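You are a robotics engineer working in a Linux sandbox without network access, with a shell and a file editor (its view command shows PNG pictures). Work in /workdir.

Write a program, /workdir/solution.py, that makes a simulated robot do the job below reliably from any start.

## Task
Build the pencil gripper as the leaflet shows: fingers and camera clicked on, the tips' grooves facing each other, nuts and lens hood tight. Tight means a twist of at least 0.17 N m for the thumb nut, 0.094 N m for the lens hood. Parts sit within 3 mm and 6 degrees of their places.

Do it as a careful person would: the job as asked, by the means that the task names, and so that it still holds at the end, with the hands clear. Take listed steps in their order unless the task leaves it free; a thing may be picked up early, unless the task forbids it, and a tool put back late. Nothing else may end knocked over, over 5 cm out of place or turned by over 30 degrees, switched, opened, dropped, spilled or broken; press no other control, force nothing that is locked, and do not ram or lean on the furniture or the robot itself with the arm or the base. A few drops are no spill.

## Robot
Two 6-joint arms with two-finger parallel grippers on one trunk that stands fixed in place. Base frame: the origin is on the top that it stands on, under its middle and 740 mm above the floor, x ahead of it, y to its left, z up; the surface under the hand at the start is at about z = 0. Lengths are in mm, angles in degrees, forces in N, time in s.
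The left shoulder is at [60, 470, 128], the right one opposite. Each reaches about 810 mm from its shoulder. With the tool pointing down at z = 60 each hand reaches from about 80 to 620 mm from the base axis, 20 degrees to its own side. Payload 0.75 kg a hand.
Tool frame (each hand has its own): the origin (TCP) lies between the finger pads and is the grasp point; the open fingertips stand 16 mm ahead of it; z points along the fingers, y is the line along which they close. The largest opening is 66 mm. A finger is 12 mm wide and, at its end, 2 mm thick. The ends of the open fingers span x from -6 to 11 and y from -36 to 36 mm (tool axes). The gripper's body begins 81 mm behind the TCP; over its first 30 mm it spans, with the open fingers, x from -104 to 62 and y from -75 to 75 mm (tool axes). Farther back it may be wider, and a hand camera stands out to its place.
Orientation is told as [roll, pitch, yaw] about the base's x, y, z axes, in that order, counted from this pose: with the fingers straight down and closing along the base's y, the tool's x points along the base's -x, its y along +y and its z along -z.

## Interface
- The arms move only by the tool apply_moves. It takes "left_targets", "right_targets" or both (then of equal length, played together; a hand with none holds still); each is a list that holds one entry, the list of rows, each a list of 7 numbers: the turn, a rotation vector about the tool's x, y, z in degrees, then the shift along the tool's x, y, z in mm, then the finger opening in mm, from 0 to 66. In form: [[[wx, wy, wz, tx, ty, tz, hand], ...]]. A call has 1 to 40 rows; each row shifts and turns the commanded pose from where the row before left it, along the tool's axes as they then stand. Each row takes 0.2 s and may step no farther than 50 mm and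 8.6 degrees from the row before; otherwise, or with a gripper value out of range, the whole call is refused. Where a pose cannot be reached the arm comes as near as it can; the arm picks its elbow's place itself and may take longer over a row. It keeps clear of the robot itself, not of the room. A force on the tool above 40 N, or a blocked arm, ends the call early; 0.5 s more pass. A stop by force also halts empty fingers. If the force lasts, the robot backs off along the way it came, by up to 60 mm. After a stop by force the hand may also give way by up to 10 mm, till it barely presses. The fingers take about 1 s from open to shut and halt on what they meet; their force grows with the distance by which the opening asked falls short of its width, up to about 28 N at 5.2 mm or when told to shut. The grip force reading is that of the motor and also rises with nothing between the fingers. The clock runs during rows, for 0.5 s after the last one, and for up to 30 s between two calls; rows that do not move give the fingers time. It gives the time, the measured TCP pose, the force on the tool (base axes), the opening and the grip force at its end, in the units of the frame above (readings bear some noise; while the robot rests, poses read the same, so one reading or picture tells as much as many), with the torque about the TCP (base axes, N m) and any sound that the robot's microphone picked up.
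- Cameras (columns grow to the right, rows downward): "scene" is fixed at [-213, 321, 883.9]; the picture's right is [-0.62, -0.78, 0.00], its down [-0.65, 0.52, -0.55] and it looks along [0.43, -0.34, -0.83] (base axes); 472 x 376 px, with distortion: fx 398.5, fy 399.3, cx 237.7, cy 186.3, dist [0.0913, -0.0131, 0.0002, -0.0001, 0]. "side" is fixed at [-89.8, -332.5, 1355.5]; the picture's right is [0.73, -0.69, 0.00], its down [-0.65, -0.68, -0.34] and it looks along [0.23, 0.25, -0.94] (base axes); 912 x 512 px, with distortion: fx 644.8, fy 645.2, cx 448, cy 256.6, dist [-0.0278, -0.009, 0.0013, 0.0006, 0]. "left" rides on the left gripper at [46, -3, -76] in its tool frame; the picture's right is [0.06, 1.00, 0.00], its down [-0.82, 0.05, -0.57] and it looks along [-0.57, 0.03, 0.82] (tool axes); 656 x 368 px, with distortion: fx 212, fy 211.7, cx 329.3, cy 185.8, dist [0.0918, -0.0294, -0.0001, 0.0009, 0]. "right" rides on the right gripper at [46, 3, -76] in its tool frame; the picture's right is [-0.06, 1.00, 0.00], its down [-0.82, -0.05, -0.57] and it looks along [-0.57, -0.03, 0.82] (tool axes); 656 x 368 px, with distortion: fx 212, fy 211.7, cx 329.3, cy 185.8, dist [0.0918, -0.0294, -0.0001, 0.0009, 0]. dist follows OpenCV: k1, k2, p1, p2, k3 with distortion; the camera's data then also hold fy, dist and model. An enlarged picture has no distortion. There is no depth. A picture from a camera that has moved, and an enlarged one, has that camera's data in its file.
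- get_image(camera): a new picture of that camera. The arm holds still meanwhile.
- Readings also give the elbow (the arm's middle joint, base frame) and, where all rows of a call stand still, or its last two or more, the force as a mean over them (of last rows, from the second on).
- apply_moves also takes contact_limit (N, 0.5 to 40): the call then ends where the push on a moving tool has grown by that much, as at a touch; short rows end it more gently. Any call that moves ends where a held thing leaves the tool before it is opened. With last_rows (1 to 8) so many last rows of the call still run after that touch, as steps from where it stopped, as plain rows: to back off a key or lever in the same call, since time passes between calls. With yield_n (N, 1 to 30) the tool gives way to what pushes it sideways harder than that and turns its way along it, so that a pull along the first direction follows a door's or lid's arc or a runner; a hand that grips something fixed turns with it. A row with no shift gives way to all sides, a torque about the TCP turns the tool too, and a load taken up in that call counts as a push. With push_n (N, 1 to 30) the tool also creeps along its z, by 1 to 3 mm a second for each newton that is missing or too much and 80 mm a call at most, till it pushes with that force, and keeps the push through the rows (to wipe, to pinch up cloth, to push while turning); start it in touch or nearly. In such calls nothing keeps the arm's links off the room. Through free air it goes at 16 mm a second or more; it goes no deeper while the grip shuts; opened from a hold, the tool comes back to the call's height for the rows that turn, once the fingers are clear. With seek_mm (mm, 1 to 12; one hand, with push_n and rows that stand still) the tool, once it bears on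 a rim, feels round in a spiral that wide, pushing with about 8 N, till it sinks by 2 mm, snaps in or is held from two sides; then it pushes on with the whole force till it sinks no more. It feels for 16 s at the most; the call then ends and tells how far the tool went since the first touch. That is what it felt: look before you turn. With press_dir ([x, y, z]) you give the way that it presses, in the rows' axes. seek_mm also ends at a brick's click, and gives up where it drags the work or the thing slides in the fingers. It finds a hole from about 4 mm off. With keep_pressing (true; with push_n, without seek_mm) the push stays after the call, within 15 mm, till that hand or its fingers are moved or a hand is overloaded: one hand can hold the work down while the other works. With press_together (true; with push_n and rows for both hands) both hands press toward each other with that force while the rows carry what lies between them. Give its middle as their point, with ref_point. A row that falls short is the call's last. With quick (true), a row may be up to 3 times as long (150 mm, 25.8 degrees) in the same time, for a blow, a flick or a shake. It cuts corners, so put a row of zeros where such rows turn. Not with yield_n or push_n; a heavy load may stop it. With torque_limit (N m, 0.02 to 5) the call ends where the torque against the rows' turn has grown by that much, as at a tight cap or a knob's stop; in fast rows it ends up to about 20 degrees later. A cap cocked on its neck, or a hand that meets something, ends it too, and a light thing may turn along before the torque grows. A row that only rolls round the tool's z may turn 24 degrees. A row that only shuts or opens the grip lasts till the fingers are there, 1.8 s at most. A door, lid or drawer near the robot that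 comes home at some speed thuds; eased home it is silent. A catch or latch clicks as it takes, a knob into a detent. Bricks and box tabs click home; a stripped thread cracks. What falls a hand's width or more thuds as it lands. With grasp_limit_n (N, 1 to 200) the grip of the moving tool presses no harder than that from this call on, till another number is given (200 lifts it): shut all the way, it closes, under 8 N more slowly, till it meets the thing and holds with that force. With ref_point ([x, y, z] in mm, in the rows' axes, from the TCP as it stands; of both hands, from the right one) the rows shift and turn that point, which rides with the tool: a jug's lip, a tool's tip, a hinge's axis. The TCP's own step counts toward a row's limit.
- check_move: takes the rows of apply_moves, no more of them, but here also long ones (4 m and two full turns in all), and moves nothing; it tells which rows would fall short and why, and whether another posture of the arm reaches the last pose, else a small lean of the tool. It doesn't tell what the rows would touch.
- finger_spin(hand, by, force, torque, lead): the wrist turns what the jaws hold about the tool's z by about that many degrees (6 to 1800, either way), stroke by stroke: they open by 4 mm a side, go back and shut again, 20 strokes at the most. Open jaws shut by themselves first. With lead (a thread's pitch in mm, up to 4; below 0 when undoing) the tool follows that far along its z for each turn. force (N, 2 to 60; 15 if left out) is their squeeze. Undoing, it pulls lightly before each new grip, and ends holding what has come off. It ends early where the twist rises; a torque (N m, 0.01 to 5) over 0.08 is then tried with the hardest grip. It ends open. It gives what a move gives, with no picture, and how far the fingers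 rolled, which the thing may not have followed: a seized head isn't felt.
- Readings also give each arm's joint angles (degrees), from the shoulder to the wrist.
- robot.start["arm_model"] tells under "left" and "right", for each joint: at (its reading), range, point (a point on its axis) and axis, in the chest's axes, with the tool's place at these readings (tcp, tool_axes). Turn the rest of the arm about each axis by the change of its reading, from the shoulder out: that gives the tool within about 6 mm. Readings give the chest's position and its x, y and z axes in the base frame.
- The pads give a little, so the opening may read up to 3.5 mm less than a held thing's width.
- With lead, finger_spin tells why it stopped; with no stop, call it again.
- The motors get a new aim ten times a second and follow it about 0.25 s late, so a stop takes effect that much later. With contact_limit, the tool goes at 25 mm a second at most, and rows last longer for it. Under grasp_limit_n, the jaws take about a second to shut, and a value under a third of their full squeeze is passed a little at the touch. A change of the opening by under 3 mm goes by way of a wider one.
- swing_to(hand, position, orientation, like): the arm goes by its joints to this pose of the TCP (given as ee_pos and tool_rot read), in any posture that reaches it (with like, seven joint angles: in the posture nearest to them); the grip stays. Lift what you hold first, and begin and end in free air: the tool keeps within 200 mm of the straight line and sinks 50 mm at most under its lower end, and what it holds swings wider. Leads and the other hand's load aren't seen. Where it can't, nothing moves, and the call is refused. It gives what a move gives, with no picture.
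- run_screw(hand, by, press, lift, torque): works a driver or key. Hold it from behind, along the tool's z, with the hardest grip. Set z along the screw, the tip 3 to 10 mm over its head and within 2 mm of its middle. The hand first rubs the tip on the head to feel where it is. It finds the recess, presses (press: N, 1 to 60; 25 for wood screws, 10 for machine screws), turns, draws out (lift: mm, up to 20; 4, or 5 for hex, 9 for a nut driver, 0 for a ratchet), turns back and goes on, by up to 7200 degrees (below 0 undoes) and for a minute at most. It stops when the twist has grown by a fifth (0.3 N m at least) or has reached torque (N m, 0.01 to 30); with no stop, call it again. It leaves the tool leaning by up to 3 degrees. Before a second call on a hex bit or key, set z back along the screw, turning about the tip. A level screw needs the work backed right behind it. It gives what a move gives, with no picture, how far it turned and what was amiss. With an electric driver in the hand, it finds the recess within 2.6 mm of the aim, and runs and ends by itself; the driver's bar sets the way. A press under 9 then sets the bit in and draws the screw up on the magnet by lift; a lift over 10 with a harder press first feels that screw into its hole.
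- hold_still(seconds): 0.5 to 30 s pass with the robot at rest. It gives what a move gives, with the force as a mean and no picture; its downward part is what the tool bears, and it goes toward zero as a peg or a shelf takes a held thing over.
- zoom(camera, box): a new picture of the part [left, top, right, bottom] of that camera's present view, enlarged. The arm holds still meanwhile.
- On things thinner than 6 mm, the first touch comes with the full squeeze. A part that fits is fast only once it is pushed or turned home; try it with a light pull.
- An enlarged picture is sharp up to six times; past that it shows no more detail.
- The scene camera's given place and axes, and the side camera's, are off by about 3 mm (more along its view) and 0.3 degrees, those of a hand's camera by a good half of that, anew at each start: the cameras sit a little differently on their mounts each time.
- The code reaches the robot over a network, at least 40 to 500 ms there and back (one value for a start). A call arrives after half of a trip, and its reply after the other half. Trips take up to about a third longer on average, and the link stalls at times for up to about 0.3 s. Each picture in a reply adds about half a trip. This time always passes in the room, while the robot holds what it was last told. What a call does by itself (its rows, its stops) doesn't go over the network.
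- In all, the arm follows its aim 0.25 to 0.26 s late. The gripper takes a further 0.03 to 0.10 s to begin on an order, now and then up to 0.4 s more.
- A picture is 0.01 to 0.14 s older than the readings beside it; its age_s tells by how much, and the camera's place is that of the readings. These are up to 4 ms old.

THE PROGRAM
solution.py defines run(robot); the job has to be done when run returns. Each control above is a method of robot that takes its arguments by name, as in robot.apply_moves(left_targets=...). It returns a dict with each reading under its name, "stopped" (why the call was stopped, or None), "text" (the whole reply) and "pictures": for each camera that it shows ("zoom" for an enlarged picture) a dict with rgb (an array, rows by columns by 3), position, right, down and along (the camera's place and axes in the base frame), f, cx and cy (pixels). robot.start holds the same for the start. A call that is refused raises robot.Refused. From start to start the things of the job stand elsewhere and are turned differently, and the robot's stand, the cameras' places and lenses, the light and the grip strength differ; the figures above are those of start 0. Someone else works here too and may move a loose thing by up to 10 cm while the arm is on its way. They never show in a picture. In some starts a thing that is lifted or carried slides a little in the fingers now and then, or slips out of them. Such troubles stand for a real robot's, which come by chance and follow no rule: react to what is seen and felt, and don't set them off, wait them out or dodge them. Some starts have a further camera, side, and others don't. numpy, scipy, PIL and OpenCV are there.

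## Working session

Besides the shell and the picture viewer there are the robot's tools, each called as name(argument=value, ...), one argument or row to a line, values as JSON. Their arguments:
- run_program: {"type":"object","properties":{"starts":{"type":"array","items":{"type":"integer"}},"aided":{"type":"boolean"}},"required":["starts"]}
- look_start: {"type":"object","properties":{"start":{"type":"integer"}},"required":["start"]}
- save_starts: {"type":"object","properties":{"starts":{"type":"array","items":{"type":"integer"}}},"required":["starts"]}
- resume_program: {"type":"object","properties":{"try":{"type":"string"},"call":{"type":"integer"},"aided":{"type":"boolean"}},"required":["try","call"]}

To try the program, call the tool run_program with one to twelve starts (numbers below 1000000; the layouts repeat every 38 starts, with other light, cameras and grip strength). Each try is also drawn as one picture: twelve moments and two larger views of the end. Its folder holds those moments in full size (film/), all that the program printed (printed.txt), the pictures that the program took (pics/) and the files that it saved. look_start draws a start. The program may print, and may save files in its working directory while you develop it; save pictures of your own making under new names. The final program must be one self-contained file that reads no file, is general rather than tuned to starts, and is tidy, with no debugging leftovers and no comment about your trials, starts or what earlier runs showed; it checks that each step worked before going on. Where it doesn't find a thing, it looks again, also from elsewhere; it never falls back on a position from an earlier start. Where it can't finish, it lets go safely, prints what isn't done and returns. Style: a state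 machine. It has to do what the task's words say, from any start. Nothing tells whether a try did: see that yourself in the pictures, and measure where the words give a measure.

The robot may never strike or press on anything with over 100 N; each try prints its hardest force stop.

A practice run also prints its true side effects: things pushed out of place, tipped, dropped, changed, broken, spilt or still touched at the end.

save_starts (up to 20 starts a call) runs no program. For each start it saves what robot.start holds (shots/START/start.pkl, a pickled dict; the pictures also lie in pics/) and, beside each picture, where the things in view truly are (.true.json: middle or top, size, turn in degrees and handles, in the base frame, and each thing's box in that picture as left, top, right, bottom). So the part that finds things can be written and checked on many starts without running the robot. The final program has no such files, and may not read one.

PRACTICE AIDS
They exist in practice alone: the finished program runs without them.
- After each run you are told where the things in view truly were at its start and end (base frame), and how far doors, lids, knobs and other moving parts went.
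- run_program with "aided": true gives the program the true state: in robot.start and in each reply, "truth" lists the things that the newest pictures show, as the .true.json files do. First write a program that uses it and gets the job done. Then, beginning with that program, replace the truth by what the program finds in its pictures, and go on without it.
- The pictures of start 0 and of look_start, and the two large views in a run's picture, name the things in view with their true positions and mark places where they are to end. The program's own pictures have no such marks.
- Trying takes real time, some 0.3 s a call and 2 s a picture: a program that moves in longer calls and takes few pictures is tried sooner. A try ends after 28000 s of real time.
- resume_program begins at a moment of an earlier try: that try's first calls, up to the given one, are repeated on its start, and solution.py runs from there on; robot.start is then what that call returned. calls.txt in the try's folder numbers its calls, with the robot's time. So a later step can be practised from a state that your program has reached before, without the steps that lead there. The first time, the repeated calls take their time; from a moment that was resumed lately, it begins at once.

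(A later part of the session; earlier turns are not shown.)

```bash
cd /workdir/dev; cat p_geom.py p_frames.py
```

```text
import copy
import itertools

import numpy as np
import cv2
from scipy.spatial.transform import Rotation

# ---------------------------------------------------------------- poses
# A pose is a 4x4 matrix; a twist is (shift in mm, rotation vector in rad) in the pose's own axes.

DEG = np.pi / 180
DOWN = np.diag([-1.0, 1.0, -1.0, 1.0])


def pose(shift=(0, 0, 0), turn=None):
    T = np.eye(4)
    T[:3, 3] = shift
    if turn is not None:
        T[:3, :3] = turn
    return T


def rot(vector):
    return cv2.Rodrigues(np.asarray(vector, float))[0]


def at(x=0.0, y=0.0, z=0.0, yaw=0.0):
    return pose((x, y, z), rot((0, 0, yaw * DEG)))


def pitched(angle):
    return pose(turn=rot((0, angle * DEG, 0)))


def aligning(a, b):
    """The least turn that takes the direction a to b."""
    return pose(turn=Rotation.align_vectors([b], [a])[0].as_matrix())


def inv(T):
    return pose(-T[:3, :3].T @ T[:3, 3], T[:3, :3].T)


def carry(T, points):
    return np.asarray(points, float) @ T[:3, :3].T + T[:3, 3]


def twisted(T, twist):
    return T @ pose(twist[:3], rot(twist[3:]))


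def twist_between(A, B):
    D = inv(A) @ B
    return np.r_[D[:3, 3], Rotation.from_matrix(D[:3, :3]).as_rotvec()]


def adjoint(T):
    """Maps a twist in the axes of T to the same motion in the axes that T is given in."""
    R, (x, y, z) = T[:3, :3], T[:3, 3]
    return np.block([[R, np.array([[0, -z, y], [z, 0, -x], [-y, x, 0]]) @ R], [np.zeros((3, 3)), R]])


def yaw_of(T):
    return np.arctan2(T[1, 0], T[0, 0]) / DEG


def lean_of(T):
    return np.arccos(np.clip(abs(T[2, 2]), 0, 1)) / DEG


def wrap(angle, period=360.0):
    return (angle + period / 2) % period - period / 2


def norm(v):
    return np.linalg.norm(v, axis=-1)


def unit(v):
    return v / np.maximum(norm(v), 1e-12)[..., None]


def spread(shift, turn):
    """Covariance of a twist from standard deviations in mm and degrees."""
    return np.diag(np.r_[np.ones(3) * shift, np.ones(3) * turn * DEG] ** 2)


# ---------------------------------------------------------------- shapes

def rect(w, d, x=0.0, y=0.0, corner=0.0):
    signs = ((1, 1), (-1, 1), (-1, -1), (1, -1))
    if not corner:
        return np.array([(x + a * w / 2, y + b * d / 2) for a, b in signs])
    arc = np.linspace(0, np.pi / 2, 6)
    return np.array([(x + a * (w / 2 - corner) + corner * np.cos(t), y + b * (d / 2 - corner) + corner * np.sin(t))
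                     for i, (a, b) in enumerate(signs) for t in arc + i * np.pi / 2])


def disc(diameter, x=0.0, y=0.0, sides=24):
    t = np.arange(sides) * 2 * np.pi / sides
    return np.c_[np.cos(t), np.sin(t)] * diameter / 2 * (1 + 3.3 / sides ** 2) + (x, y)


def ring(outline, z):
    return np.c_[outline, np.full(len(outline), float(z))]


def prism(outline, low, high):
    return [ring(outline, low), ring(outline, high)]


def tenon(w, d, x, y, low, high, chamfer, taper):
    return prism(rect(w, d, x, y), low, high - taper) + [ring(rect(w - 2 * chamfer, d - 2 * chamfer, x, y), high)]


def pin(diameter, x, low, high, chamfer, taper):
    return prism(disc(diameter, x, 0, 16), low, high - taper) + [ring(disc(diameter - 2 * chamfer, x, 0, 16), high)]


class Shape:
    """Flat faces, which hide what lies behind them, and the edges between them, which show in pictures."""

    def __init__(self, sides, owner, planes, tints, edges):
        self.sides = sides      # the faces' borders: start, end
        self.owner = owner      # the face of each side
        self.planes = planes    # for each face: a point and the normal
        self.tints = tints      # for each face: the name of its colour
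        self.edges = edges      # start, end, the two faces' normals, (rounding, weight, 0)

    def __add__(self, other):
        return Shape(np.r_[self.sides, other.sides], np.r_[self.owner, other.owner + len(self.planes)],
                     np.r_[self.planes, other.planes], np.r_[self.tints, other.tints], np.r_[self.edges, other.edges])

    def __radd__(self, zero):
        return self

    def placed(self, T):
        R = T[:3, :3].T
        planes = np.stack([carry(T, self.planes[:, 0]), self.planes[:, 1] @ R], 1)
        edges = np.concatenate([carry(T, self.edges[:, :2]), self.edges[:, 2:4] @ R, self.edges[:, 4:]], 1)
        return Shape(carry(T, self.sides), self.owner, planes, self.tints, edges)

    def unmarked(self):
        return Shape(self.sides, self.owner, self.planes, self.tints, self.edges[:0])

    def corners(self):
        return self.sides[:, 0]

    def cast(self, rays):
        """Depth and face first met by the rays (x, y, 1) from the origin."""
        depth, face = np.full(len(rays), np.inf), np.full(len(rays), -1)
        offset = (self.planes[:, 0] * self.planes[:, 1]).sum(1)
        usable = offset < 0
        usable[self.owner[self.sides[:, 0, 2] < 3]] = False
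        sides, owner = self.sides[usable[self.owner]], self.owner[usable[self.owner]]
        a, b = (sides[:, k, :2] / sides[:, k, 2:] for k in (0, 1))
        order = np.argsort(rays[:, 1])
        first, last = np.sort(np.searchsorted(rays[order, 1], np.c_[a[:, 1], b[:, 1]]), axis=1).T
        count = last - first
        s = np.repeat(np.arange(len(a)), count)
        r = order[np.arange(len(s)) - np.repeat(np.cumsum(count) - count - first, count)]
        crossed = a[s, 0] + (rays[r, 1] - a[s, 1]) * (b[s, 0] - a[s, 0]) / (b[s, 1] - a[s, 1]) > rays[r, 0]
        pairs, times = np.unique(r[crossed] * len(offset) + owner[s[crossed]], return_counts=True)
        r, f = np.divmod(pairs[times % 2 == 1], len(offset))
        z = offset[f] / ((rays[r] * self.planes[f, 1, :2]).sum(1) + self.planes[f, 1, 2])
        far_first = np.argsort(-z)
        depth[r[far_first]], face[r[far_first]] = z[far_first], f[far_first]
        return depth, face


def solid(rings, tint, holes=(), pockets=(), rounding=0.0, weight=1.0, foot=1.0, top=1.0):
    """A body through anticlockwise rings, with holes through it and pockets in its top.
    foot and top weigh the edges of its first and last ring."""
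    sides, owner, planes, edges = [], [], [], []

    def face(loops, normal):
        for loop in loops:
            sides.append(np.stack([loop, np.roll(loop, -1, 0)], 1))
            owner.append(np.full(len(loop), len(planes)))
        planes.append([loops[0][0], normal])

    def edge(a, b, n1, n2, share):
        edges.append(np.stack([a, b, n1, n2, np.tile([rounding, weight * share, 0], (len(a), 1))], 1))

    def wall(wall_rings, sign, below):
        for low, high in zip(wall_rings, wall_rings[1:]):
            low2, high2 = np.roll(low, -1, 0), np.roll(high, -1, 0)
            normals = sign * unit(np.cross(high2 - low, high - low2))
            for quad, normal in zip(np.stack([low, low2, high2, high], 1), normals):
                face([quad], normal)
            edge(low, low2, np.broadcast_to(below, low.shape), normals, foot if low is wall_rings[0] else 1)
            edge(low, high, np.roll(normals, 1, 0), normals, 1)
            below = normals
        edge(high, high2, normals, np.broadcast_to(up, low.shape), top)

    up = unit(np.cross(rings[-1], np.roll(rings[-1], -1, 0)).sum(0))
    face([rings[0]] + [h[0] for h in holes], -up)
    face([rings[-1]] + [h[-1] for h in (*holes, *pockets)], up)
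    wall(rings, 1, -up)
    for hole in holes:
        wall(hole, -1, -up)
    for pocket in pockets:
        face([pocket[0]], up)
        wall(pocket, -1, up)
    edges = np.concatenate(edges)
    return Shape(np.concatenate(sides), np.concatenate(owner), np.array(planes),
                 np.array([tint] * len(planes), dtype='U8'), edges[edges[:, 4, 1] > 0])


# ---------------------------------------------------------------- pictures and edge fitting

class Picture:
    """An undistorted picture with its camera's pose as read."""

    def __init__(self, data):
        self.f, self.centre = data['f'], np.array([data['cx'], data['cy']]) - PIXEL_ORIGIN
        axes = np.array([data['right'], data['down'], data['along']]).T
        self.read = pose(data['position'], Rotation.from_matrix(axes).as_matrix())
        self.rgb = np.ascontiguousarray(data['rgb'])
        self.size = np.array(self.rgb.shape[1::-1])
        if 'dist' in data:
            lens = np.array([[self.f, 0, self.centre[0]], [0, data['fy'], self.centre[1]], [0, 0, 1]])
            ideal = np.array([[self.f, 0, self.centre[0]], [0, self.f, self.centre[1]], [0, 0, 1]])
            grid = cv2.initUndistortRectifyMap(lens, np.array(data['dist'], float), None, ideal, tuple(self.size), cv2.CV_32FC1)
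            self.rgb = cv2.remap(self.rgb, *grid, cv2.INTER_CUBIC, borderMode=cv2.BORDER_REPLICATE)
        self.tone = cv2.GaussianBlur(np.sqrt(self.rgb.astype(np.float32) + 6), (0, 0), 0.7)
        self.maps, self.table, self.heed = {}, None, np.ones((1, 1), np.float32)

    def heeding(self, heed):
        """The same picture, whose edges count only so much from place to place."""
        other = copy.copy(self)
        other.maps, other.heed = {}, heed.astype(np.float32)
        return other

    def project(self, points):
        return points[..., :2] / np.maximum(points[..., 2:], 1e-3) * self.f + self.centre

    def rays(self, pixels):
        return (pixels - self.centre) / self.f

    def inside(self, pixels, margin=0):
        return ((pixels >= margin) & (pixels <= self.size - 1 - margin)).all(-1)

    def sample(self, pixels, image=None):
        grid = pixels.reshape(len(pixels), -1, 2).astype(np.float32)
        values = cv2.remap(self.tone if image is None else image, grid, None, cv2.INTER_LINEAR,
                           borderMode=cv2.BORDER_REPLICATE)
        return values.reshape(pixels.shape[:-1] + (-1,))

    def coarse(self):
        return cv2.resize(self.rgb, tuple(self.size // COARSE), interpolation=cv2.INTER_AREA)

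    def edge_maps(self, shrink):
        """How much each place of the shrunk picture looks like an edge, for eight directions."""
        if shrink not in self.maps:
            tone = cv2.resize(self.tone, None, fx=1 / shrink, fy=1 / shrink, interpolation=cv2.INTER_AREA)
            gx, gy = cv2.Scharr(tone, -1, 1, 0) / 32, cv2.Scharr(tone, -1, 0, 1) / 32
            xx, xy, yy = (gx * gx).sum(2), (gx * gy).sum(2), (gy * gy).sum(2)
            energy = xx + yy
            strength = energy / (energy + 0.03 * shrink) * cv2.resize(self.heed, energy.shape[::-1], interpolation=cv2.INTER_AREA)
            maps = []
            for t in np.arange(8) * np.pi / 8:
                c, s = float(np.cos(t)), float(np.sin(t))
                maps.append(strength * ((c * c * xx + 2 * c * s * xy + s * s * yy) / (energy + 1e-6)) ** 6)
            maps = np.array([cv2.GaussianBlur(cv2.dilate(m, np.ones((3, 3))), (0, 0), 0.8) for m in maps])
            self.maps[shrink] = np.pad(maps - 0.5 * maps.mean(0), ((0, 0), (1, 1), (1, 1)), constant_values=0.15)
        return self.maps[shrink]


PIXEL_ORIGIN, COARSE = 0.5, 3


def outline(shape, T, picture, screen=None, spacing=6.0, margin=3):
    """Points on the edges of the shape that show when it lies at T before the camera and behind the screen:
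    their places and directions in the shape's axes, their weights and the edges they lie on."""
    seen = shape.placed(T)
    a, b, n1, n2, extra = seen.edges.transpose(1, 0, 2)
    front1, front2 = (n1 * a).sum(1) < 0, (n2 * a).sum(1) < 0
    bend = (n1 * n2).sum(1)
    rim = front1 != front2
    shown = (rim | (front1 & front2 & (bend < 0.87))) & (np.minimum(a[:, 2], b[:, 2]) > 10)
    length = norm(picture.project(a) - picture.project(b)) * shown
    ends = np.cumsum(length)
    marks = np.arange(spacing / 2, ends[-1] if len(ends) else 0, spacing)
    e = np.searchsorted(ends, marks)
    t = (ends[e] - marks) / length[e]
    points = a[e] + (b - a)[e] * t[:, None]
    pixels = picture.project(points)
    keep = picture.inside(pixels, margin)
    e, t, points, pixels = e[keep], t[keep], points[keep], pixels[keep]
    keep = seen.cast(picture.rays(pixels))[0] > points[:, 2] - 0.15
    if screen is not None and len(e):
        around = pixels[:, None] + [[2, 2], [-2, 2], [2, -2], [-2, -2]]
        nearest = screen.cast(picture.rays(around.reshape(-1, 2)))[0].reshape(-1, 4).min(1)
        keep &= nearest > points[:, 2] - 1.0 - 8 * points[:, 2] / picture.f
    e, t, points = e[keep], t[keep], points[keep]
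    along, middle = unit(b - a)[e], unit(n1 + n2)[e]
    graze = unit(np.cross(along, points))
    graze *= np.sign((graze * middle).sum(1))[:, None]
    inward = middle * np.sqrt(2 / np.maximum(1 + bend[e], 0.2))[:, None]
    points = points + extra[e, :1] * (np.where(rim[e, None], graze, middle) - inward)
    return carry(inv(T), points), along @ T[:3, :3], extra[e, 1] * np.where(rim[e], 1.0, 0.6), (e, t)


def edge_normals(picture, T, points, along):
    pixels = picture.project(carry(T, points))
    tangent = unit(picture.project(carry(T, points + 0.01 * along)) - pixels)
    return pixels, tangent[:, ::-1] * (1, -1)


def edge_slopes(picture, T, points, normals):
    """How far each point moves across its edge in the picture for each component of a twist of T."""
    P = carry(T, points)
    d = np.c_[normals, -(normals * P[:, :2]).sum(1) / P[:, 2]] * (picture.f / P[:, 2:]) @ T[:3, :3]
    return np.c_[d, np.cross(points, d)]


def edges_across(picture, pixels, normals, reach):
    """The steps of colour along each normal: their distances in pixels and how clear they are."""
    steps = np.arange(-reach - 2, reach + 3)
    tangent = normals[:, ::-1] * (1, -1)
    grid = (pixels[:, None, None] + normals[:, None, None] * steps[None, :, None, None]
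            + tangent[:, None, None] * np.array([-2.0, 0, 2])[None, None, :, None])
    profile = picture.sample(grid).mean(2)
    slope = norm(profile[:, 2:] - profile[:, :-2]) / 2
    before, here, after = slope[:, :-2], slope[:, 1:-1], slope[:, 2:]
    peak = (here > before) & (here >= after)
    offset = steps[2:-2] + 0.5 * (before - after) / np.minimum(before - 2 * here + after, -1e-6) * peak
    clear = peak * here ** 4 / (here ** 4 + 0.14 ** 4) * np.minimum(1, 0.6 + 0.5 * here)
    return offset, clear


class Fit:
    """A fitted pose, the information that the pictures hold on it, and the share of its edges that they show."""

    def __init__(self, T, info, pull, quality, count):
        self.T, self.info, self.pull, self.quality, self.count = T, info, pull, quality, count


def refine(views, shape, T, expected, doubt, reach=8, spacing=6.0):
    """Fits the pose T of a shape to the edges in views of (picture, camera pose, screen before the shape),
    held to the expected pose with the covariance doubt."""
    hold = np.linalg.inv(doubt)
    rounds = [(reach, (reach / 2, reach / 3, reach / 4, reach / 6))] * (reach > 4) + [(4, (1.6, 1.2, 0.9)), (3, (0.8, 0.7))]
    for far, blurs in rounds:
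        found = []
        for picture, camera, screen in views:
            rel = inv(camera) @ T
            points, along, weight, _ = outline(shape, rel, picture, screen, spacing)
            if len(points):
                pixels, normals = edge_normals(picture, rel, points, along)
                offset, clear = edges_across(picture, pixels, normals, far)
                found.append((edge_slopes(picture, rel, points, normals), offset, clear, weight))
        if not found:
            return Fit(T, np.zeros((6, 6)), np.zeros(6), 0.0, 0)
        J, offset, clear, weight = map(np.concatenate, zip(*found))
        worth = weight / (0.5 ** 2 * max(3.0, len(J) / 40))
        pulled, x = twist_between(T, expected), np.zeros(6)
        for blur in np.repeat(blurs, 2):
            match = clear * np.exp(-0.5 * ((offset - (J @ x)[:, None]) / blur) ** 2)
            total = match.sum(1)
            aim = (match * offset).sum(1) / (total + 1e-9)
            w = worth * total / (total + 0.15) * min(1, (1.2 / blur) ** 2)
            info = J.T @ (J * w[:, None])
            x = np.linalg.solve(info + hold, J.T @ (w * aim) + hold @ pulled)
        T = twisted(T, x)
    near = (clear * np.exp(-0.5 * ((offset - (J @ x)[:, None]) / 1.0) ** 2)).max(1)
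    return Fit(T, info, J.T @ (w * (aim - J @ x)), float(near @ weight / weight.sum()), len(J))


def slide(picture, shape, T, radius, screen=None, shrink=3, count=2, spins=(0.0,)):
    """The best shifts of the shape's outline within the picture, up to radius pixels,
    and spins of it about its origin, as (score, shift, spin)."""
    points, along, weight, _ = outline(shape, T, picture, screen, 2.5 * shrink, -radius)
    if len(points) < 8:
        return []
    pixels, normals = (each @ (1, 1j) for each in edge_normals(picture, T, points, along))
    r, middle, turns = int(radius / shrink) + 1, picture.project(T[:3, 3]) @ (1, 1j), np.exp(1j * np.array(spins))[:, None]
    bins, pixels = np.round(np.angle(normals * turns) * 8 / np.pi).astype(int) % 8, middle + (pixels - middle) * turns
    us, vs = (np.round((each + 0.5) / shrink - 0.5).astype(int) + 1 for each in (pixels.real, pixels.imag))
    columns, rows = (np.arange(each.min() - r, each.max() + r + 1) for each in (us, vs))
    maps = picture.edge_maps(shrink).take(rows, 1, mode='clip').take(columns, 2, mode='clip')
    windows = np.lib.stride_tricks.sliding_window_view(maps, (2 * r + 1, 2 * r + 1), (1, 2))
    score = sum(float(w) * windows[k, v, u] for k, v, u, w in zip(bins.T, vs.T - vs.min(), us.T - us.min(), weight / weight.sum()))
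    score = score.reshape(-1, 2 * r + 1)
    vs, us = np.nonzero(score >= cv2.dilate(score, np.ones((5, 5))))
    return [(float(score[vs[i], us[i]]), np.array([us[i] - r, vs[i] % (2 * r + 1) - r]) * float(shrink), spins[vs[i] // (2 * r + 1)])
            for i in np.argsort(-score[vs, us])[:count]]


def shifted_in_view(picture, T, shift):
    """The pose before the camera whose origin lies so many pixels aside at the same distance."""
    ray = np.r_[picture.rays(picture.project(T[:3, 3]) + shift), 1]
    return pose(unit(ray) * norm(T[:3, 3]) - T[:3, 3]) @ T
from p_geom import *

# ---------------------------------------------------------------- what is known of all poses

class Estimate:
    """One Kalman filter over the errors of all frames: arms, cameras and things."""

    def __init__(self):
        self.frames, self.cov = [], np.zeros((0, 0))

    def add(self, frame):
        self.frames.append(frame)
        self.cov = np.pad(self.cov, (0, 6))
        return slice(len(self.cov) - 6, len(self.cov))

    def slopes(self, viewer, frame):
        return adjoint(inv(frame.pose())) @ (frame.motion() - viewer.motion())

    def doubt(self, viewer, frame):
        H = self.slopes(viewer, frame)
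        return H @ self.cov @ H.T

    def learn(self, viewer, frame, seen, info, pull, floor):
        """Takes in that the frame was seen at this pose from the viewer. floor is the least doubt of such a sight."""
        H, total = self.slopes(viewer, frame), np.zeros(len(self.cov))
        for _ in range(3):
            H = self.slopes(viewer, frame)
            miss = twist_between(inv(viewer.pose()) @ frame.pose(), seen) + H @ total
            gain = self.cov @ H.T @ np.linalg.inv(np.eye(6) + info @ (H @ self.cov @ H.T + floor))
            step = gain @ (info @ miss + pull) - total
            for each in self.frames:
                each.correct(step[each.slot])
            total += step
        self.cov = self.cov - gain @ info @ H @ self.cov
        self.cov = (self.cov + self.cov.T) / 2


class Frame:
    """A pose in the axes of a parent frame."""

    def __init__(self, estimate, parent, local, doubt):
        self.estimate, self.slot = estimate, estimate.add(self)
        self.put(parent, local, doubt)

    def put(self, parent, local, doubt):
        self.parent, self.local = parent, local
        self.estimate.cov[self.slot] = self.estimate.cov[:, self.slot] = 0
        self.loosen(doubt)

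    def loosen(self, doubt):
        self.estimate.cov[self.slot, self.slot] += doubt

    def pose(self):
        return self.local if self.parent is None else self.parent.pose() @ self.local

    def own_motion(self):
        return adjoint(self.pose())

    def motion(self):
        """The twist in the base axes that each error of the estimate gives this frame."""
        G = np.zeros((6, len(self.estimate.cov))) if self.parent is None else self.parent.motion()
        G[:, self.slot] += self.own_motion()
        return G

    def correct(self, twist):
        self.local = twisted(self.local, twist)
```

```bash
cd /workdir/dev; cat p_arm.py p_parts.py
```

```text
from p_frames import *

# ---------------------------------------------------------------- arms

ELBOW, FOREARM, HAND = np.array([59.55, 0, 300]), 300.0, 199.85
UPPER, CRANK = norm(ELBOW), np.arctan2(ELBOW[0], ELBOW[2])
JOINT_RANGE = np.array([[-170, -100, 12, -170, 14, -171], [170, 68, 172, 170, 123, 171]])
JOINT_LAG = np.array([[-0.15, -2.2, -0.7, -0.3, -0.35, -0.25], [0.15, -0.2, 0.15, 0.3, 0.3, 0.25]])
LAG_RANGE = np.array([0.15, 0.9, 0.6, 0.25, 0.3, 0.25])
JOINT_SCATTER = np.array([0.08, 0.17, 0.25, 0.15, 0.15, 0.15])
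WIDEST = 66.0


def linkage(sign, joints):
    """The tool's pose from the shoulder, and the twist of each joint."""
    q = np.asarray(joints) * DEG
    waist = rot((0, 0, sign * q[0]))
    elbow, forearm = waist @ rot((0, q[1], 0)) @ ELBOW, waist @ rot((0, q[1] + q[2], 0))
    wrist, rolled = elbow + FOREARM * forearm[:, 2], forearm @ rot((0, 0, sign * q[3]))
    tool = rolled @ rot((0, q[4], 0)) @ rot((0, 0, sign * q[5]))
    axes = np.array([(0, 0, sign), waist[:, 1], waist[:, 1], sign * forearm[:, 2], rolled[:, 1], sign * tool[:, 2]])
    points = np.array([np.zeros(3), np.zeros(3), elbow, wrist, wrist, wrist])
    return pose(wrist + HAND * tool[:, 2], tool), np.c_[np.cross(points, axes), axes].T


def solve_joints(sign, T):
    """The joints that bring the tool to T from the shoulder, or None beyond the arm's length."""
    wrist = T[:3, 3] - HAND * T[:3, 2]
    span, bearing = norm(wrist), np.arctan2(wrist[1], wrist[0])
    if not 20 < span < UPPER + FOREARM:
        return None
    lift = np.arctan2(norm(wrist[:2]), wrist[2]) - np.arccos((UPPER ** 2 + span ** 2 - FOREARM ** 2) / (2 * UPPER * span))
    bend = np.arccos((span ** 2 - UPPER ** 2 - FOREARM ** 2) / (2 * UPPER * FOREARM))
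    M = (rot((0, 0, bearing)) @ rot((0, lift + bend, 0))).T @ T[:3, :3]
    return np.array([sign * bearing, lift - CRANK, bend + CRANK, sign * np.arctan2(M[1, 2], M[0, 2]),
                     np.arccos(np.clip(M[2, 2], -1, 1)), sign * np.arctan2(M[2, 1], -M[2, 0])]) / DEG


class Links(Frame):
    """The tool from the shoulder. Its errors are the offsets of the joints' readings."""

    def __init__(self, estimate, parent, sign):
        self.sign, self.read, self.offsets = sign, np.zeros(6), np.zeros(6)
        super().__init__(estimate, parent, np.eye(4), np.diag(np.array([1.2, 1.0, 1.0, 2.0, 2.0, 4.0]) * DEG) ** 2)

    def own_motion(self):
        return adjoint(self.parent.pose()) @ self.twists

    def correct(self, twist):
        self.offsets = self.offsets + twist / DEG
        self.local, self.twists = linkage(self.sign, self.read + self.offsets)


class Arm:
    """Moves one arm to true poses, making up for the errors of its readings and the friction of its joints."""

    def __init__(self, link, estimate, side):
        self.link, self.estimate, self.side = link, estimate, side
        self.sign = 1 if side == 'right' else -1
        self.shoulder = at(60, -470 * self.sign, 128.2)
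        self.stand = Frame(estimate, None, self.shoulder, spread(2.5, 0.35))
        self.links = Links(estimate, self.stand, self.sign)
        self.tool = Frame(estimate, self.links, np.eye(4), spread(0.25, 0.07))
        self.lag, self.opening = JOINT_LAG.copy(), WIDEST
        self.update(link.robot.start)
        self.command = self.read_pose(self.joints + self.lag.mean(0))
        mount = inv(self.read_pose(self.joints)) @ Picture(link.robot.start['pictures'][side]).read
        self.mount, self.camera = mount, Frame(estimate, self.tool, mount, spread([1.3, 1.3, 2.5], 0.15))
        self.last_look, self.unsure = self.tool.pose(), True

    def read_pose(self, joints):
        return self.shoulder @ linkage(self.sign, joints)[0]

    def update(self, reply):
        """Takes the readings; the pose read sharpens the rounded joint angles."""
        q = np.delete(reply[self.side + '_joint angles'], 2)
        turn = Rotation.from_euler('xyz', reply[self.side + '_tool_rot'], degrees=True).as_matrix()
        T, twists = linkage(self.sign, q)
        scale = 1 / np.r_[[0.1] * 3, [0.05 * DEG] * 3]
        J = scale[:, None] * (adjoint(inv(T)) @ twists) * DEG
        miss = scale * twist_between(self.shoulder @ T, pose(reply[self.side + '_ee_pos'], turn) @ DOWN)
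        self.joints = self.links.read = q + np.linalg.solve(J.T @ J + np.eye(6) / 0.035 ** 2, J.T @ miss)
        self.links.correct(np.zeros(6))
        self.width = reply[self.side + '_gripper_width']
        self.force = np.array(reply.get(self.side + '_mean force', reply[self.side + '_contact_force']))
        self.twist = reply[self.side + '_wrist_torque'][2]

    def age(self):
        """What a look taught about the play of the arm holds only near the pose of that look."""
        moved = twist_between(self.last_look, self.tool.pose())
        kept = np.exp(-norm(moved[:3]) / 150 - norm(moved[3:]) / (60 * DEG))
        slot, cov = self.tool.slot, self.estimate.cov
        self.tool.local = twisted(np.eye(4), kept * twist_between(np.eye(4), self.tool.local))
        cov[slot] *= kept
        cov[:, slot] *= kept
        self.tool.loosen((1 - kept ** 2) * spread(0.25, 0.07))
        self.links.loosen(np.eye(6) * (0.01 * DEG) ** 2)
        self.last_look = self.tool.pose()

    def pose(self):
        return self.tool.pose()

    def joints_for(self, T):
        q = solve_joints(self.sign, inv(self.stand.local) @ T @ inv(self.tool.local))
        if q is None:
            return None
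        q = wrap(q - self.links.offsets)
        return q if (q > JOINT_RANGE[0]).all() and (q < JOINT_RANGE[1]).all() else None

    def pose_at(self, joints):
        return self.stand.local @ linkage(self.sign, joints + self.links.offsets)[0] @ self.tool.local

    def play(self, commands, opening=None, rest=1, **limits):
        """Commands these joint angles row by row."""
        self.opening = self.opening if opening is None else float(np.clip(opening, 0, WIDEST))
        rows = []
        for q in commands:
            goal = self.read_pose(q)
            whole = twist_between(self.command, goal)
            for left in range(int(max(norm(whole[:3]) / 48, norm(whole[3:]) / (8.3 * DEG))) + 1, 0, -1):
                step = twist_between(self.command, goal) / left
                self.command = twisted(self.command, step)
                rows.append([*map(float, step[3:] / DEG), *map(float, step[:3]), self.opening])
        return self.send(rows, rest, **limits)

    def roll(self, to, pace, **limits):
        """Turns the last joint to this angle, by so many degrees a row; the others keep their command."""
        angle = float(to - self.joints[5]) * self.sign
        count = int(abs(angle) / pace) + 1
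        self.command = self.command @ at(yaw=angle)
        return self.send([[0.0, 0.0, angle / count, 0.0, 0.0, 0.0, self.opening]] * count, 1, **limits)

    def send(self, rows, rest, **limits):
        rows = rows + [[0.0] * 6 + [self.opening]] * rest
        for first in range(0, len(rows), 40):
            reply = self.link.call('apply_moves', **{self.side + '_targets': [rows[first:first + 40]]}, **limits)
            if reply['stopped']:
                self.command, self.unsure = self.read_pose(self.joints), True
                return False
        return True

    def follow(self, path, opening=None, rest=1, free=True):
        """Leads the joints along the path, each commanded ahead by its lag in the way that it turns.
        In free air it learns the lag of the joints that turn to the end."""
        before, lead, commands = self.joints, self.lag.mean(0), []
        closing = path[-1] - ([before] + path)[max(0, len(path) - 3)]
        for q in path:
            turning = abs(q - before) > 0.04
            lead = np.where(turning, np.where(q > before, self.lag[1], self.lag[0]), lead)
            before = np.where(turning, q, before)
            commands.append(q + lead)
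        done = self.play(commands, opening, rest)
        if done and free and rest:
            self.learn_lag(path[-1], closing * (abs(closing) > 0.3))
        return done

    def learn_lag(self, goal, ways):
        self.lag[(ways > 0).astype(int), range(6)] += 0.35 * np.clip(goal - self.joints, -0.6, 0.6) * (ways != 0)
        self.lag = np.clip(self.lag, JOINT_LAG - LAG_RANGE, JOINT_LAG + LAG_RANGE)

    def paced(self, leg, pace):
        """Rows along a leg of joint angles, eased at both ends."""
        leg = np.array(leg)
        shifts = norm(np.diff([self.pose_at(q)[:3, 3] for q in leg], axis=0))
        along = np.r_[0, np.cumsum(np.maximum(shifts / pace, abs(np.diff(leg, axis=0)).max(1) / 6) + 1e-9)]
        t = np.linspace(0, 1, int(1.3 * along[-1]) + 2)[1:]
        t = (t - 0.6 * np.sin(2 * np.pi * t) / (2 * np.pi)) * along[-1]
        return list(np.array([np.interp(t, along, column) for column in leg.T]).T)

    def glide(self, legs, pace, **how):
        return self.follow([q for leg in legs for q in self.paced(leg, pace)], **how)

    def move(self, goal, pace, **how):
        """A short, straight move."""
        here = self.pose()
        whole = twist_between(here, goal)
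        leg = [self.joints_for(twisted(here, t * whole)) for t in np.linspace(0, 1, int(norm(whole[:3]) / 8) + 2)[1:]]
        if any(q is None for q in leg):
            raise Trouble('a pose is out of reach')
        return self.glide([[self.joints] + leg], pace, **how)

    def nudge(self, steps, free=True):
        """Turns some joints by these small steps while the others rest."""
        goal = self.joints + steps
        lead = np.where(steps == 0, self.lag.mean(0), np.where(steps > 0, self.lag[1], self.lag[0]))
        done = self.play([goal + lead], rest=2)
        if done and free:
            self.learn_lag(goal, steps)
        return done

    def dip(self, depth):
        """Lowers the tool by the shoulder alone, which keeps it best in line."""
        return self.nudge(np.eye(6)[1] * depth / -self.slopes(self.pose()[:3, 3])[2, 1], free=False)

    def miss(self, goal, point):
        """How far the tool is from the goal at a point of the goal, in the base axes."""
        now = self.pose()
        held = carry(inv(goal), point)
        return np.r_[point - carry(now, held), Rotation.from_matrix(goal[:3, :3] @ now[:3, :3].T).as_rotvec() / DEG]

    def slopes(self, point):
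        """How the point and the tool move for a degree of each joint."""
        J = adjoint(pose(-point)) @ self.links.own_motion()
        return np.r_[J[:3] * DEG, J[3:]]

    def offset(self, goal, point, tolerance, above):
        """How far, in tolerances, the tool is from where a dip of above mm would bring it to the goal,
        and how a degree of each joint changes that."""
        miss, J = self.miss(goal, point), self.slopes(carry(self.pose() @ inv(goal), point))
        after_dip = np.eye(6) - np.outer(J[:, 1] / J[2, 1] * (1, 1, 0, 1, 1, 1), np.eye(6)[2])
        return (after_dip @ miss + (0, 0, above, 0, 0, 0)) / tolerance, after_dip @ J / tolerance[:, None]

    def settle(self, goal, point, tolerance, above=0.0, tries=10):
        """Nudges as few joints as will do till the tool is within the tolerance (x, y, z, and degrees about them)."""
        for attempt in range(tries):
            miss, J = self.offset(goal, point, np.array(tolerance), above)
            if max(norm(miss[:2]), abs(miss[2:]).max()) < 1 + 0.6 * attempt / tries:
                return attempt
            options = []
            for choice in range(1, 64):
                used = (choice >> np.arange(6)) % 2
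                A = J * used
                steps = np.linalg.solve(A.T @ A + 0.05 * np.eye(6), A.T @ miss) * used
                left = miss - A @ steps
                options.append((norm(left[:2]) ** 2 + 0.6 * (left[2:] ** 4).sum() + 0.15 * ((A * JOINT_SCATTER) ** 2).sum(), steps))
            if not self.nudge(min(options, key=lambda option: option[0])[1]):
                raise Trouble('a move was stopped')
        return tries

    def grip(self, opening, **limits):
        """Opens or shuts the fingers while the joints rest."""
        self.play([self.joints + self.lag.mean(0)], rest=0)
        return self.play([], opening, rest=3, **limits)

    def reaches(self, T):
        """Whether the robot itself lets the tool go from here to T."""
        step = twist_between(self.command, self.read_pose(self.joints_for(T)))
        reply = self.link.call('check_move', **{self.side + '_targets': [[[*map(float, step[3:] / DEG), *map(float, step[:3]), self.opening]]]})
        return self.side + ' hand would fall short' not in reply

    def resync(self):
        """After a stop or a spin the commanded pose is unknown; a swing in free air sets it anew."""
        T = self.read_pose(self.joints + self.lag.mean(0))
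        angles = Rotation.from_matrix((T @ DOWN)[:3, :3]).as_euler('xyz', degrees=True)
        try:
            self.link.call('swing_to', hand=self.side, position=T[:3, 3].tolist(), orientation=angles.tolist(),
                           like=np.insert(self.joints, 2, 0).tolist())
            self.command, self.unsure = T, False
        except self.link.robot.Refused:
            pass


class Trouble(Exception):
    """A step that went wrong."""


class Link:
    """Passes calls to the robot and its readings to the arms."""

    def __init__(self, robot):
        self.robot, self.arms, self.clicks = robot, [], 0

    def call(self, name, **arguments):
        reply = getattr(self.robot, name)(**arguments)
        for arm in self.arms:
            if arm.side + '_joint angles' in reply:
                arm.update(reply)
        self.clicks += 'snap' in reply['text'] or 'click' in reply['text']
        return reply
from p_arm import *

# ---------------------------------------------------------------- the kit
# The axes of the base: x along its studs, y toward the camera post, z up. A part's origin is under its middle.

PLATE = rect(110, 56, corner=8)


def block(w, d, low, high, tint, x=0.0, y=0.0, **more):
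    return solid(prism(rect(w, d, x, y), low, high), tint, **more)


def tube(outer, inner, low, high, tint, **more):
    return solid(prism(disc(outer), low, high), tint, [prism(disc(inner), low, high)], **more)


def plate(low, high, tint, openings, bore=6.7, rounding=0.45, **more):
    holes = [disc(bore, x, 0, 16) for x in (-46, 46)] + openings
    return solid(prism(PLATE, low, high), tint, [prism(hole, low, high) for hole in holes], rounding=rounding, **more)


def base_shape():
    return (block(150, 116, 0, 7.5, 'black', y=8, rounding=0.5, weight=0.25)
            + solid(prism(disc(40, sides=12), 7.5, 22), 'metal', weight=0)
            + solid(prism(PLATE, 21.7, 28), 'metal', rounding=0.45)
            + block(25.9, 33, 21.7, 27.8, 'metal', y=44.5, rounding=0.45)
            + solid(tenon(10.05, 10.05, 0, 48.1, 27.8, 43.9, 1.5, 2.35), 'metal')
            + solid(prism(rect(36.7, 36.7), 28, 32.8), 'black', [prism(rect(31.3, 31.3), 28, 32.8)], rounding=0.3)
            + block(9.05, 42.8, 28, 35.7, 'white', x=28, pockets=[prism(rect(3.2, 37, 28), 29, 35.7)])
            + sum(solid(pin(5.75, x, 28, 93.1, 0.85, 1.6), 'metal') for x in (-46.05, 46.05))
            + sum(solid(prism(disc(9, x, y, 12), 7.5, 9), 'metal', foot=0) for x in (-64.1, 64.1) for y in (-40.05, 40.05)))


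def board_shape():
    return block(2.5, 36, 0, 26, 'green') + sum(
        block(1.5, 10, 9, 22, 'black', x=2 * k, y=-7 * k) + block(1.8, 9.9, 12.8, 16.9, 'metal', x=2.15 * k, y=8 * k)
        for k in (-1, 1))


def motor_shape():
    return (block(29.8, 29.8, 0, 6.2, 'metal', rounding=1.2, top=0) + block(29.8, 29.8, 6.2, 23.8, 'black', rounding=1.2)
            + block(29.8, 29.8, 23.8, 30.3, 'metal', rounding=1.2, foot=0) + solid(pin(5.8, 0, 30.3, 56, 1.4, 2.3), 'metal'))


def guide_shape():
    return (plate(0, 5, 'blue', [disc(8, sides=16)], top=0)
            + plate(5, 16, 'blue', [rect(76.3, 48.4)], foot=0)
            + sum(block(21, 18.75, 5, 14.9, 'blue', x=x, rounding=0.45) for x in (-27.7, 27.7)))


def pinion_shape():
    tooth = [(9.2, -1.1), (11.85, -1.1), (13.75, -0.48), (13.75, 0.48), (11.85, 1.1), (9.2, 1.1)]
    teeth = np.concatenate([tooth @ rot((0, 0, angle * DEG))[:2, :2].T for angle in range(15, 360, 30)])
    return solid(prism(teeth, 0, 10), 'brass', [prism(disc(7), 0, 10)])


def jaw_shape():
    tooth = [(-2.02, -2.22), (-0.54, -6.6), (0.54, -6.6), (2.02, -2.22)]
    teeth = [(x + 2 * np.pi * k, y) for k in range(-4, 5) for x, y in tooth]
    return (solid(prism(np.array([(-32, 6.5), (-32, -2.22), *teeth, (32, -2.22), (32, 6.5)]), 0, 9.9), 'grey')
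            + solid(tenon(12, 9, -16, 2.1, 9.9, 34, 1.45, 2.35), 'grey'))


def finger_shape():
    return (block(18.75, 15.7, 0, 16.7, 'white', y=10, rounding=0.65) + block(12, 19.1, 0, 16.7, 'white', y=-7.3, rounding=0.65)
            + solid(tenon(8, 12, 0, -8.95, 16.7, 52, 1.45, 2.25), 'white'))


def tip_shape():
    head = np.array([(-7.35, 15.7), (7.35, 15.7), (7.35, 19.15), (4.2, 23), (7.35, 26.9), (7.35, 30), (-2.1, 30), (-7.35, 23.9)])
    return (block(14.4, 18.1, 0, 15.7, 'red', rounding=0.6, top=0)
            + solid([np.insert(head, 1, y, axis=1) for y in (9.2, -9.2)], 'red', rounding=0.3))


class Kind:
    """A sort of thing. It looks the same again after a turn of period degrees (0: it is round), and, if it flips, upside down.
    A grip is the point between the finger ends, the turn of their closing line from y, and the width there.
    It comes upright, on its rest if it has one; tipped over, one of its downs points at the table.
    tight is the twist in N m that a threaded part needs."""

    def __init__(self, name, shape, period, grips=(), downs=(), flips=False, rest=None, tight=0.0):
        self.name, self.shape, self.period, self.grips = name, shape, period, grips
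        self.rest, self.tight, self.threaded = rest, tight, tight > 0
        self.low, self.high = shape.corners().min(0), shape.corners().max(0)
        self.centre, self.radius = (self.low + self.high) / 2, norm(self.high - self.low) / 2
        self.turns = [at(yaw=angle) for angle in range(0, 360, period or 15)]
        self.likes = self.turns + [pose(2 * self.centre) @ DOWN @ turn for turn in self.turns if flips]
        tips = [aligning(down, (0, 0, -1)) for down in downs]
        self.lays = [at(z=-rest.low[2] if rest else 0)] + [at(z=-carry(T, shape.corners())[:, 2].min()) @ T for T in tips]

    def shape_at(self, lay):
        return self.shape + self.rest.shape if self.rest and lay is self.lays[0] else self.shape


HOLDER = Kind('board holder', block(40.1, 56, -5, 7.65, 'wood', rounding=0.45), 180)
STAND = Kind('cover stand', block(70.1, 40.3, -12, 0, 'wood'), 180)
PEDESTAL = Kind('pedestal', solid(prism(disc(222, sides=8) @ rot((0, 0, np.pi / 8))[:2, :2], 0, 12), 'black')
                + solid(prism(disc(150, sides=12), 12, 170), 'black'), 360)
POLE = Kind('pole', solid(prism(disc(116, sides=12), 0, 45), 'grey') + block(76, 76, 45, 85, 'black')
            + sum(block(56, 56, z, z + 100, 'black') for z in range(85, 585, 100)), 360)
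BASE = Kind('base', base_shape(), 360)
BOARD = Kind('driver board', board_shape(), 180, [((0, 0, 12), 0, 36), ((3.6, 0, 12), 0, 36)], [(1, 0, 0)], rest=HOLDER)
MOTOR = Kind('motor', motor_shape(), 90, [((0, 0, 14), 0, 29.8)], [(1, 0, 0)])
RING = Kind('light ring', plate(0, 8, 'mint', [rect(76, 48.1)], 6.4), 180, [((0, 0, 2.4), 0, 56)], flips=True)
SHELL = Kind('motor shell', plate(0, 24, 'black', [rect(76.1, 48.1)], 6.9), 180, [((0, 0, 10), 0, 56)], [(1, 0, 0), (0, 1, 0)], True)
GUIDE = Kind('jaw guide', guide_shape(), 180, [((0, 0, 4), 0, 56)], [(1, 0, 0), (0, 1, 0), (0, 0, 1)])
PINION = Kind('pinion', pinion_shape(), 30, [((0, 0, 3), 0, 26.8)], [(1, 0, 0)], True)
JAW = Kind('toothed jaw', jaw_shape(), 360, [((-16, 2.1, 16), 0, 9), ((-16, 2.1, 16), 90, 12), ((-16, -0.2, 16), 90, 12)],
           [(0, 1, 0), (0, -1, 0.1)])
COVER = Kind('slotted cover', plate(0, 6, 'metal', [rect(57.8, 10.6, 0, y) for y in (-19.1, 19.1)] + [disc(16.75)], 6.8, 0.3),
             180, [((0, 0, -1.5), 0, 56), ((0, 0, 2.2), 0, 56)], [(0, 0, -1)], True, STAND)
BEARING = Kind('ball bearing', tube(15.5, 7.15, 0, 9.5, 'metal', rounding=0.5) + tube(13.7, 9.65, 9.5, 9.55, 'red', foot=0)
               + tube(13.7, 9.65, -0.05, 0, 'red', top=0), 0, [((0, 0, 5), 0, 15.5)], [(1, 0, 0)], True)
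NUT = Kind('thumb nut', solid(prism(disc(13.7), 0, 12.15), 'brass') + tube(23.7, 6.6, 12.15, 24, 'brass'), 0,
           [((0, 0, 11), 0, 23.7)], [(1, 0, 0), (0.93, 0, -0.38), (0, 0, 1)], tight=0.17)
FINGER = Kind('gripper finger', finger_shape(), 360, [((0, 10, 6), 90, 18.75), ((0, -8.95, 24), 90, 8), ((0, -8.95, 24), 0, 12)],
              [(0.98, -0.17, 0.07), (-0.98, -0.17, 0.07), (0, 1, 0), (0, -1, 0), (0, 0.85, 0.53)])
TIP = Kind('grooved tip', tip_shape(), 360, [((0, 0, 10), 0, 18.3), ((0, 0, 7), 90, 14.6), ((0, 0, 19), 90, 14.7)],
           [(1, 0, 0), (-1, 0, 0), (0, 1, 0), (0, -1, 0)])
POST = Kind('camera post', block(18.75, 18.75, 0, 40, 'orange', rounding=1.05) + solid(tenon(8.95, 8.95, 0, 0, 40, 49, 1.45, 2.2), 'orange'),
            90, [((0, 0, 26), 0, 18.75)], [(1, 0, 0)])
CAMERA = Kind('camera', solid(prism(rect(28.05, 28.05, corner=4.25), 0, 23.9), 'grey', rounding=0.25)
              + solid(pin(11.45, 0, 23.9, 30.7, 0.9, 1.2), 'black'), 90, [((0, 0, 11), 0, 28)], [(1, 0, 0), (0.6, 0, 0.8), (0, 0, 1)])
HOOD = Kind('lens hood', tube(21.8, 12.45, 0, 13.9, 'black'), 0, [((0, 0, 3.5), 0, 21.8)], [(1, 0, 0)], True, tight=0.094)


class Step:
    """A part's seat on the base. It first meets what takes it entry mm above that, and comes to bear bears mm above it.
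    What takes it is the part of step on, or the base. lead is the point of the part that has to be placed best,
    to within play mm. The finger ends may meet the assembly over the last sink mm."""

    def __init__(self, kind, seat, entry, on=None, lead=(0, 0, 0), play=0.5, bears=0.0, sink=0.0, clicks=False):
        self.kind, self.seat, self.entry, self.on, self.lead = kind, seat, entry, on, np.array(lead, float)
        self.play, self.bears, self.sink, self.clicks = play, bears, sink, clicks
        self.hover, self.fastens = entry + 10 + 0.3 * kind.radius, clicks or kind.threaded


STEPS = [Step(BOARD, at(28, 0, 28), 7.7, play=0.3),
         Step(MOTOR, at(0, 0, 28), 4.8, play=0.4),
         Step(RING, at(0, 0, 28), 65.1, play=0.4),
         Step(SHELL, at(0, 0, 36), 57.1),
         Step(GUIDE, at(0, 0, 60), 33.1),
         Step(PINION, at(0, 0, 65), 19, on=1),
         Step(JAW, at(0, 16.9, 65), 11, on=4, play=0.35),
         Step(JAW, at(0, -16.9, 65, 180), 11, on=4, play=0.35),
         Step(COVER, at(0, 0, 76), 23, bears=2.5, sink=2.5),
         Step(BEARING, at(0, 0, 75), 9, on=1, play=0.35, bears=3.5, sink=3),
         Step(NUT, at(-46, 0, 82), 11.1, bears=6),
         Step(NUT, at(46, 0, 82), 11.1, bears=6),
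         Step(FINGER, at(-16, 9, 87), 12, on=6, lead=(0, 10, 0), bears=1, clicks=True),
         Step(FINGER, at(16, -9, 87, 180), 12, on=7, lead=(0, 10, 0), bears=1, clicks=True),
         Step(TIP, at(-16, 0, 123), 16, on=12),
         Step(TIP, at(16, 0, 123, 180), 16, on=13),
         Step(POST, at(0, 48.1, 28), 15.9),
         Step(CAMERA, at(0, 48.1, 68.6), 8.4, on=16, bears=1, clicks=True),
         Step(HOOD, at(0, 48.1, 92.5), 6.8, on=17, bears=3)]
KINDS = [BASE, *dict.fromkeys(step.kind for step in STEPS)]
PLATES, SLIDING = (RING, SHELL, GUIDE, COVER), (JAW, FINGER, TIP)


# ---------------------------------------------------------------- the gripper

def finger_rings(levels):
    return [ring(rect(front - back, outer - inner, (front + back) / 2, (inner + outer) / 2), z)
            for z, back, front, inner, outer in levels]


FINGER_END = solid(finger_rings([(-30, -17.4, 17.55, 4.35, 22.35), (16, -1.37, 8.63, -0.1, 1.55)]), 'black', foot=0)
FINGER_ROOT = solid(finger_rings([(-70, -22, 27, 4, 32), (-52, -26, 31, 4, 34), (-44, -23, 28.5, 4, 34),
                                  (-38, -20, 24, 4, 32), (-30, -17, 15, 4, 24)]), 'black', weight=0)


def both_fingers(shape, width):
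    one = shape.placed(at(y=width / 2))
    return one + one.placed(np.diag([1.0, -1, 1, 1]))
```

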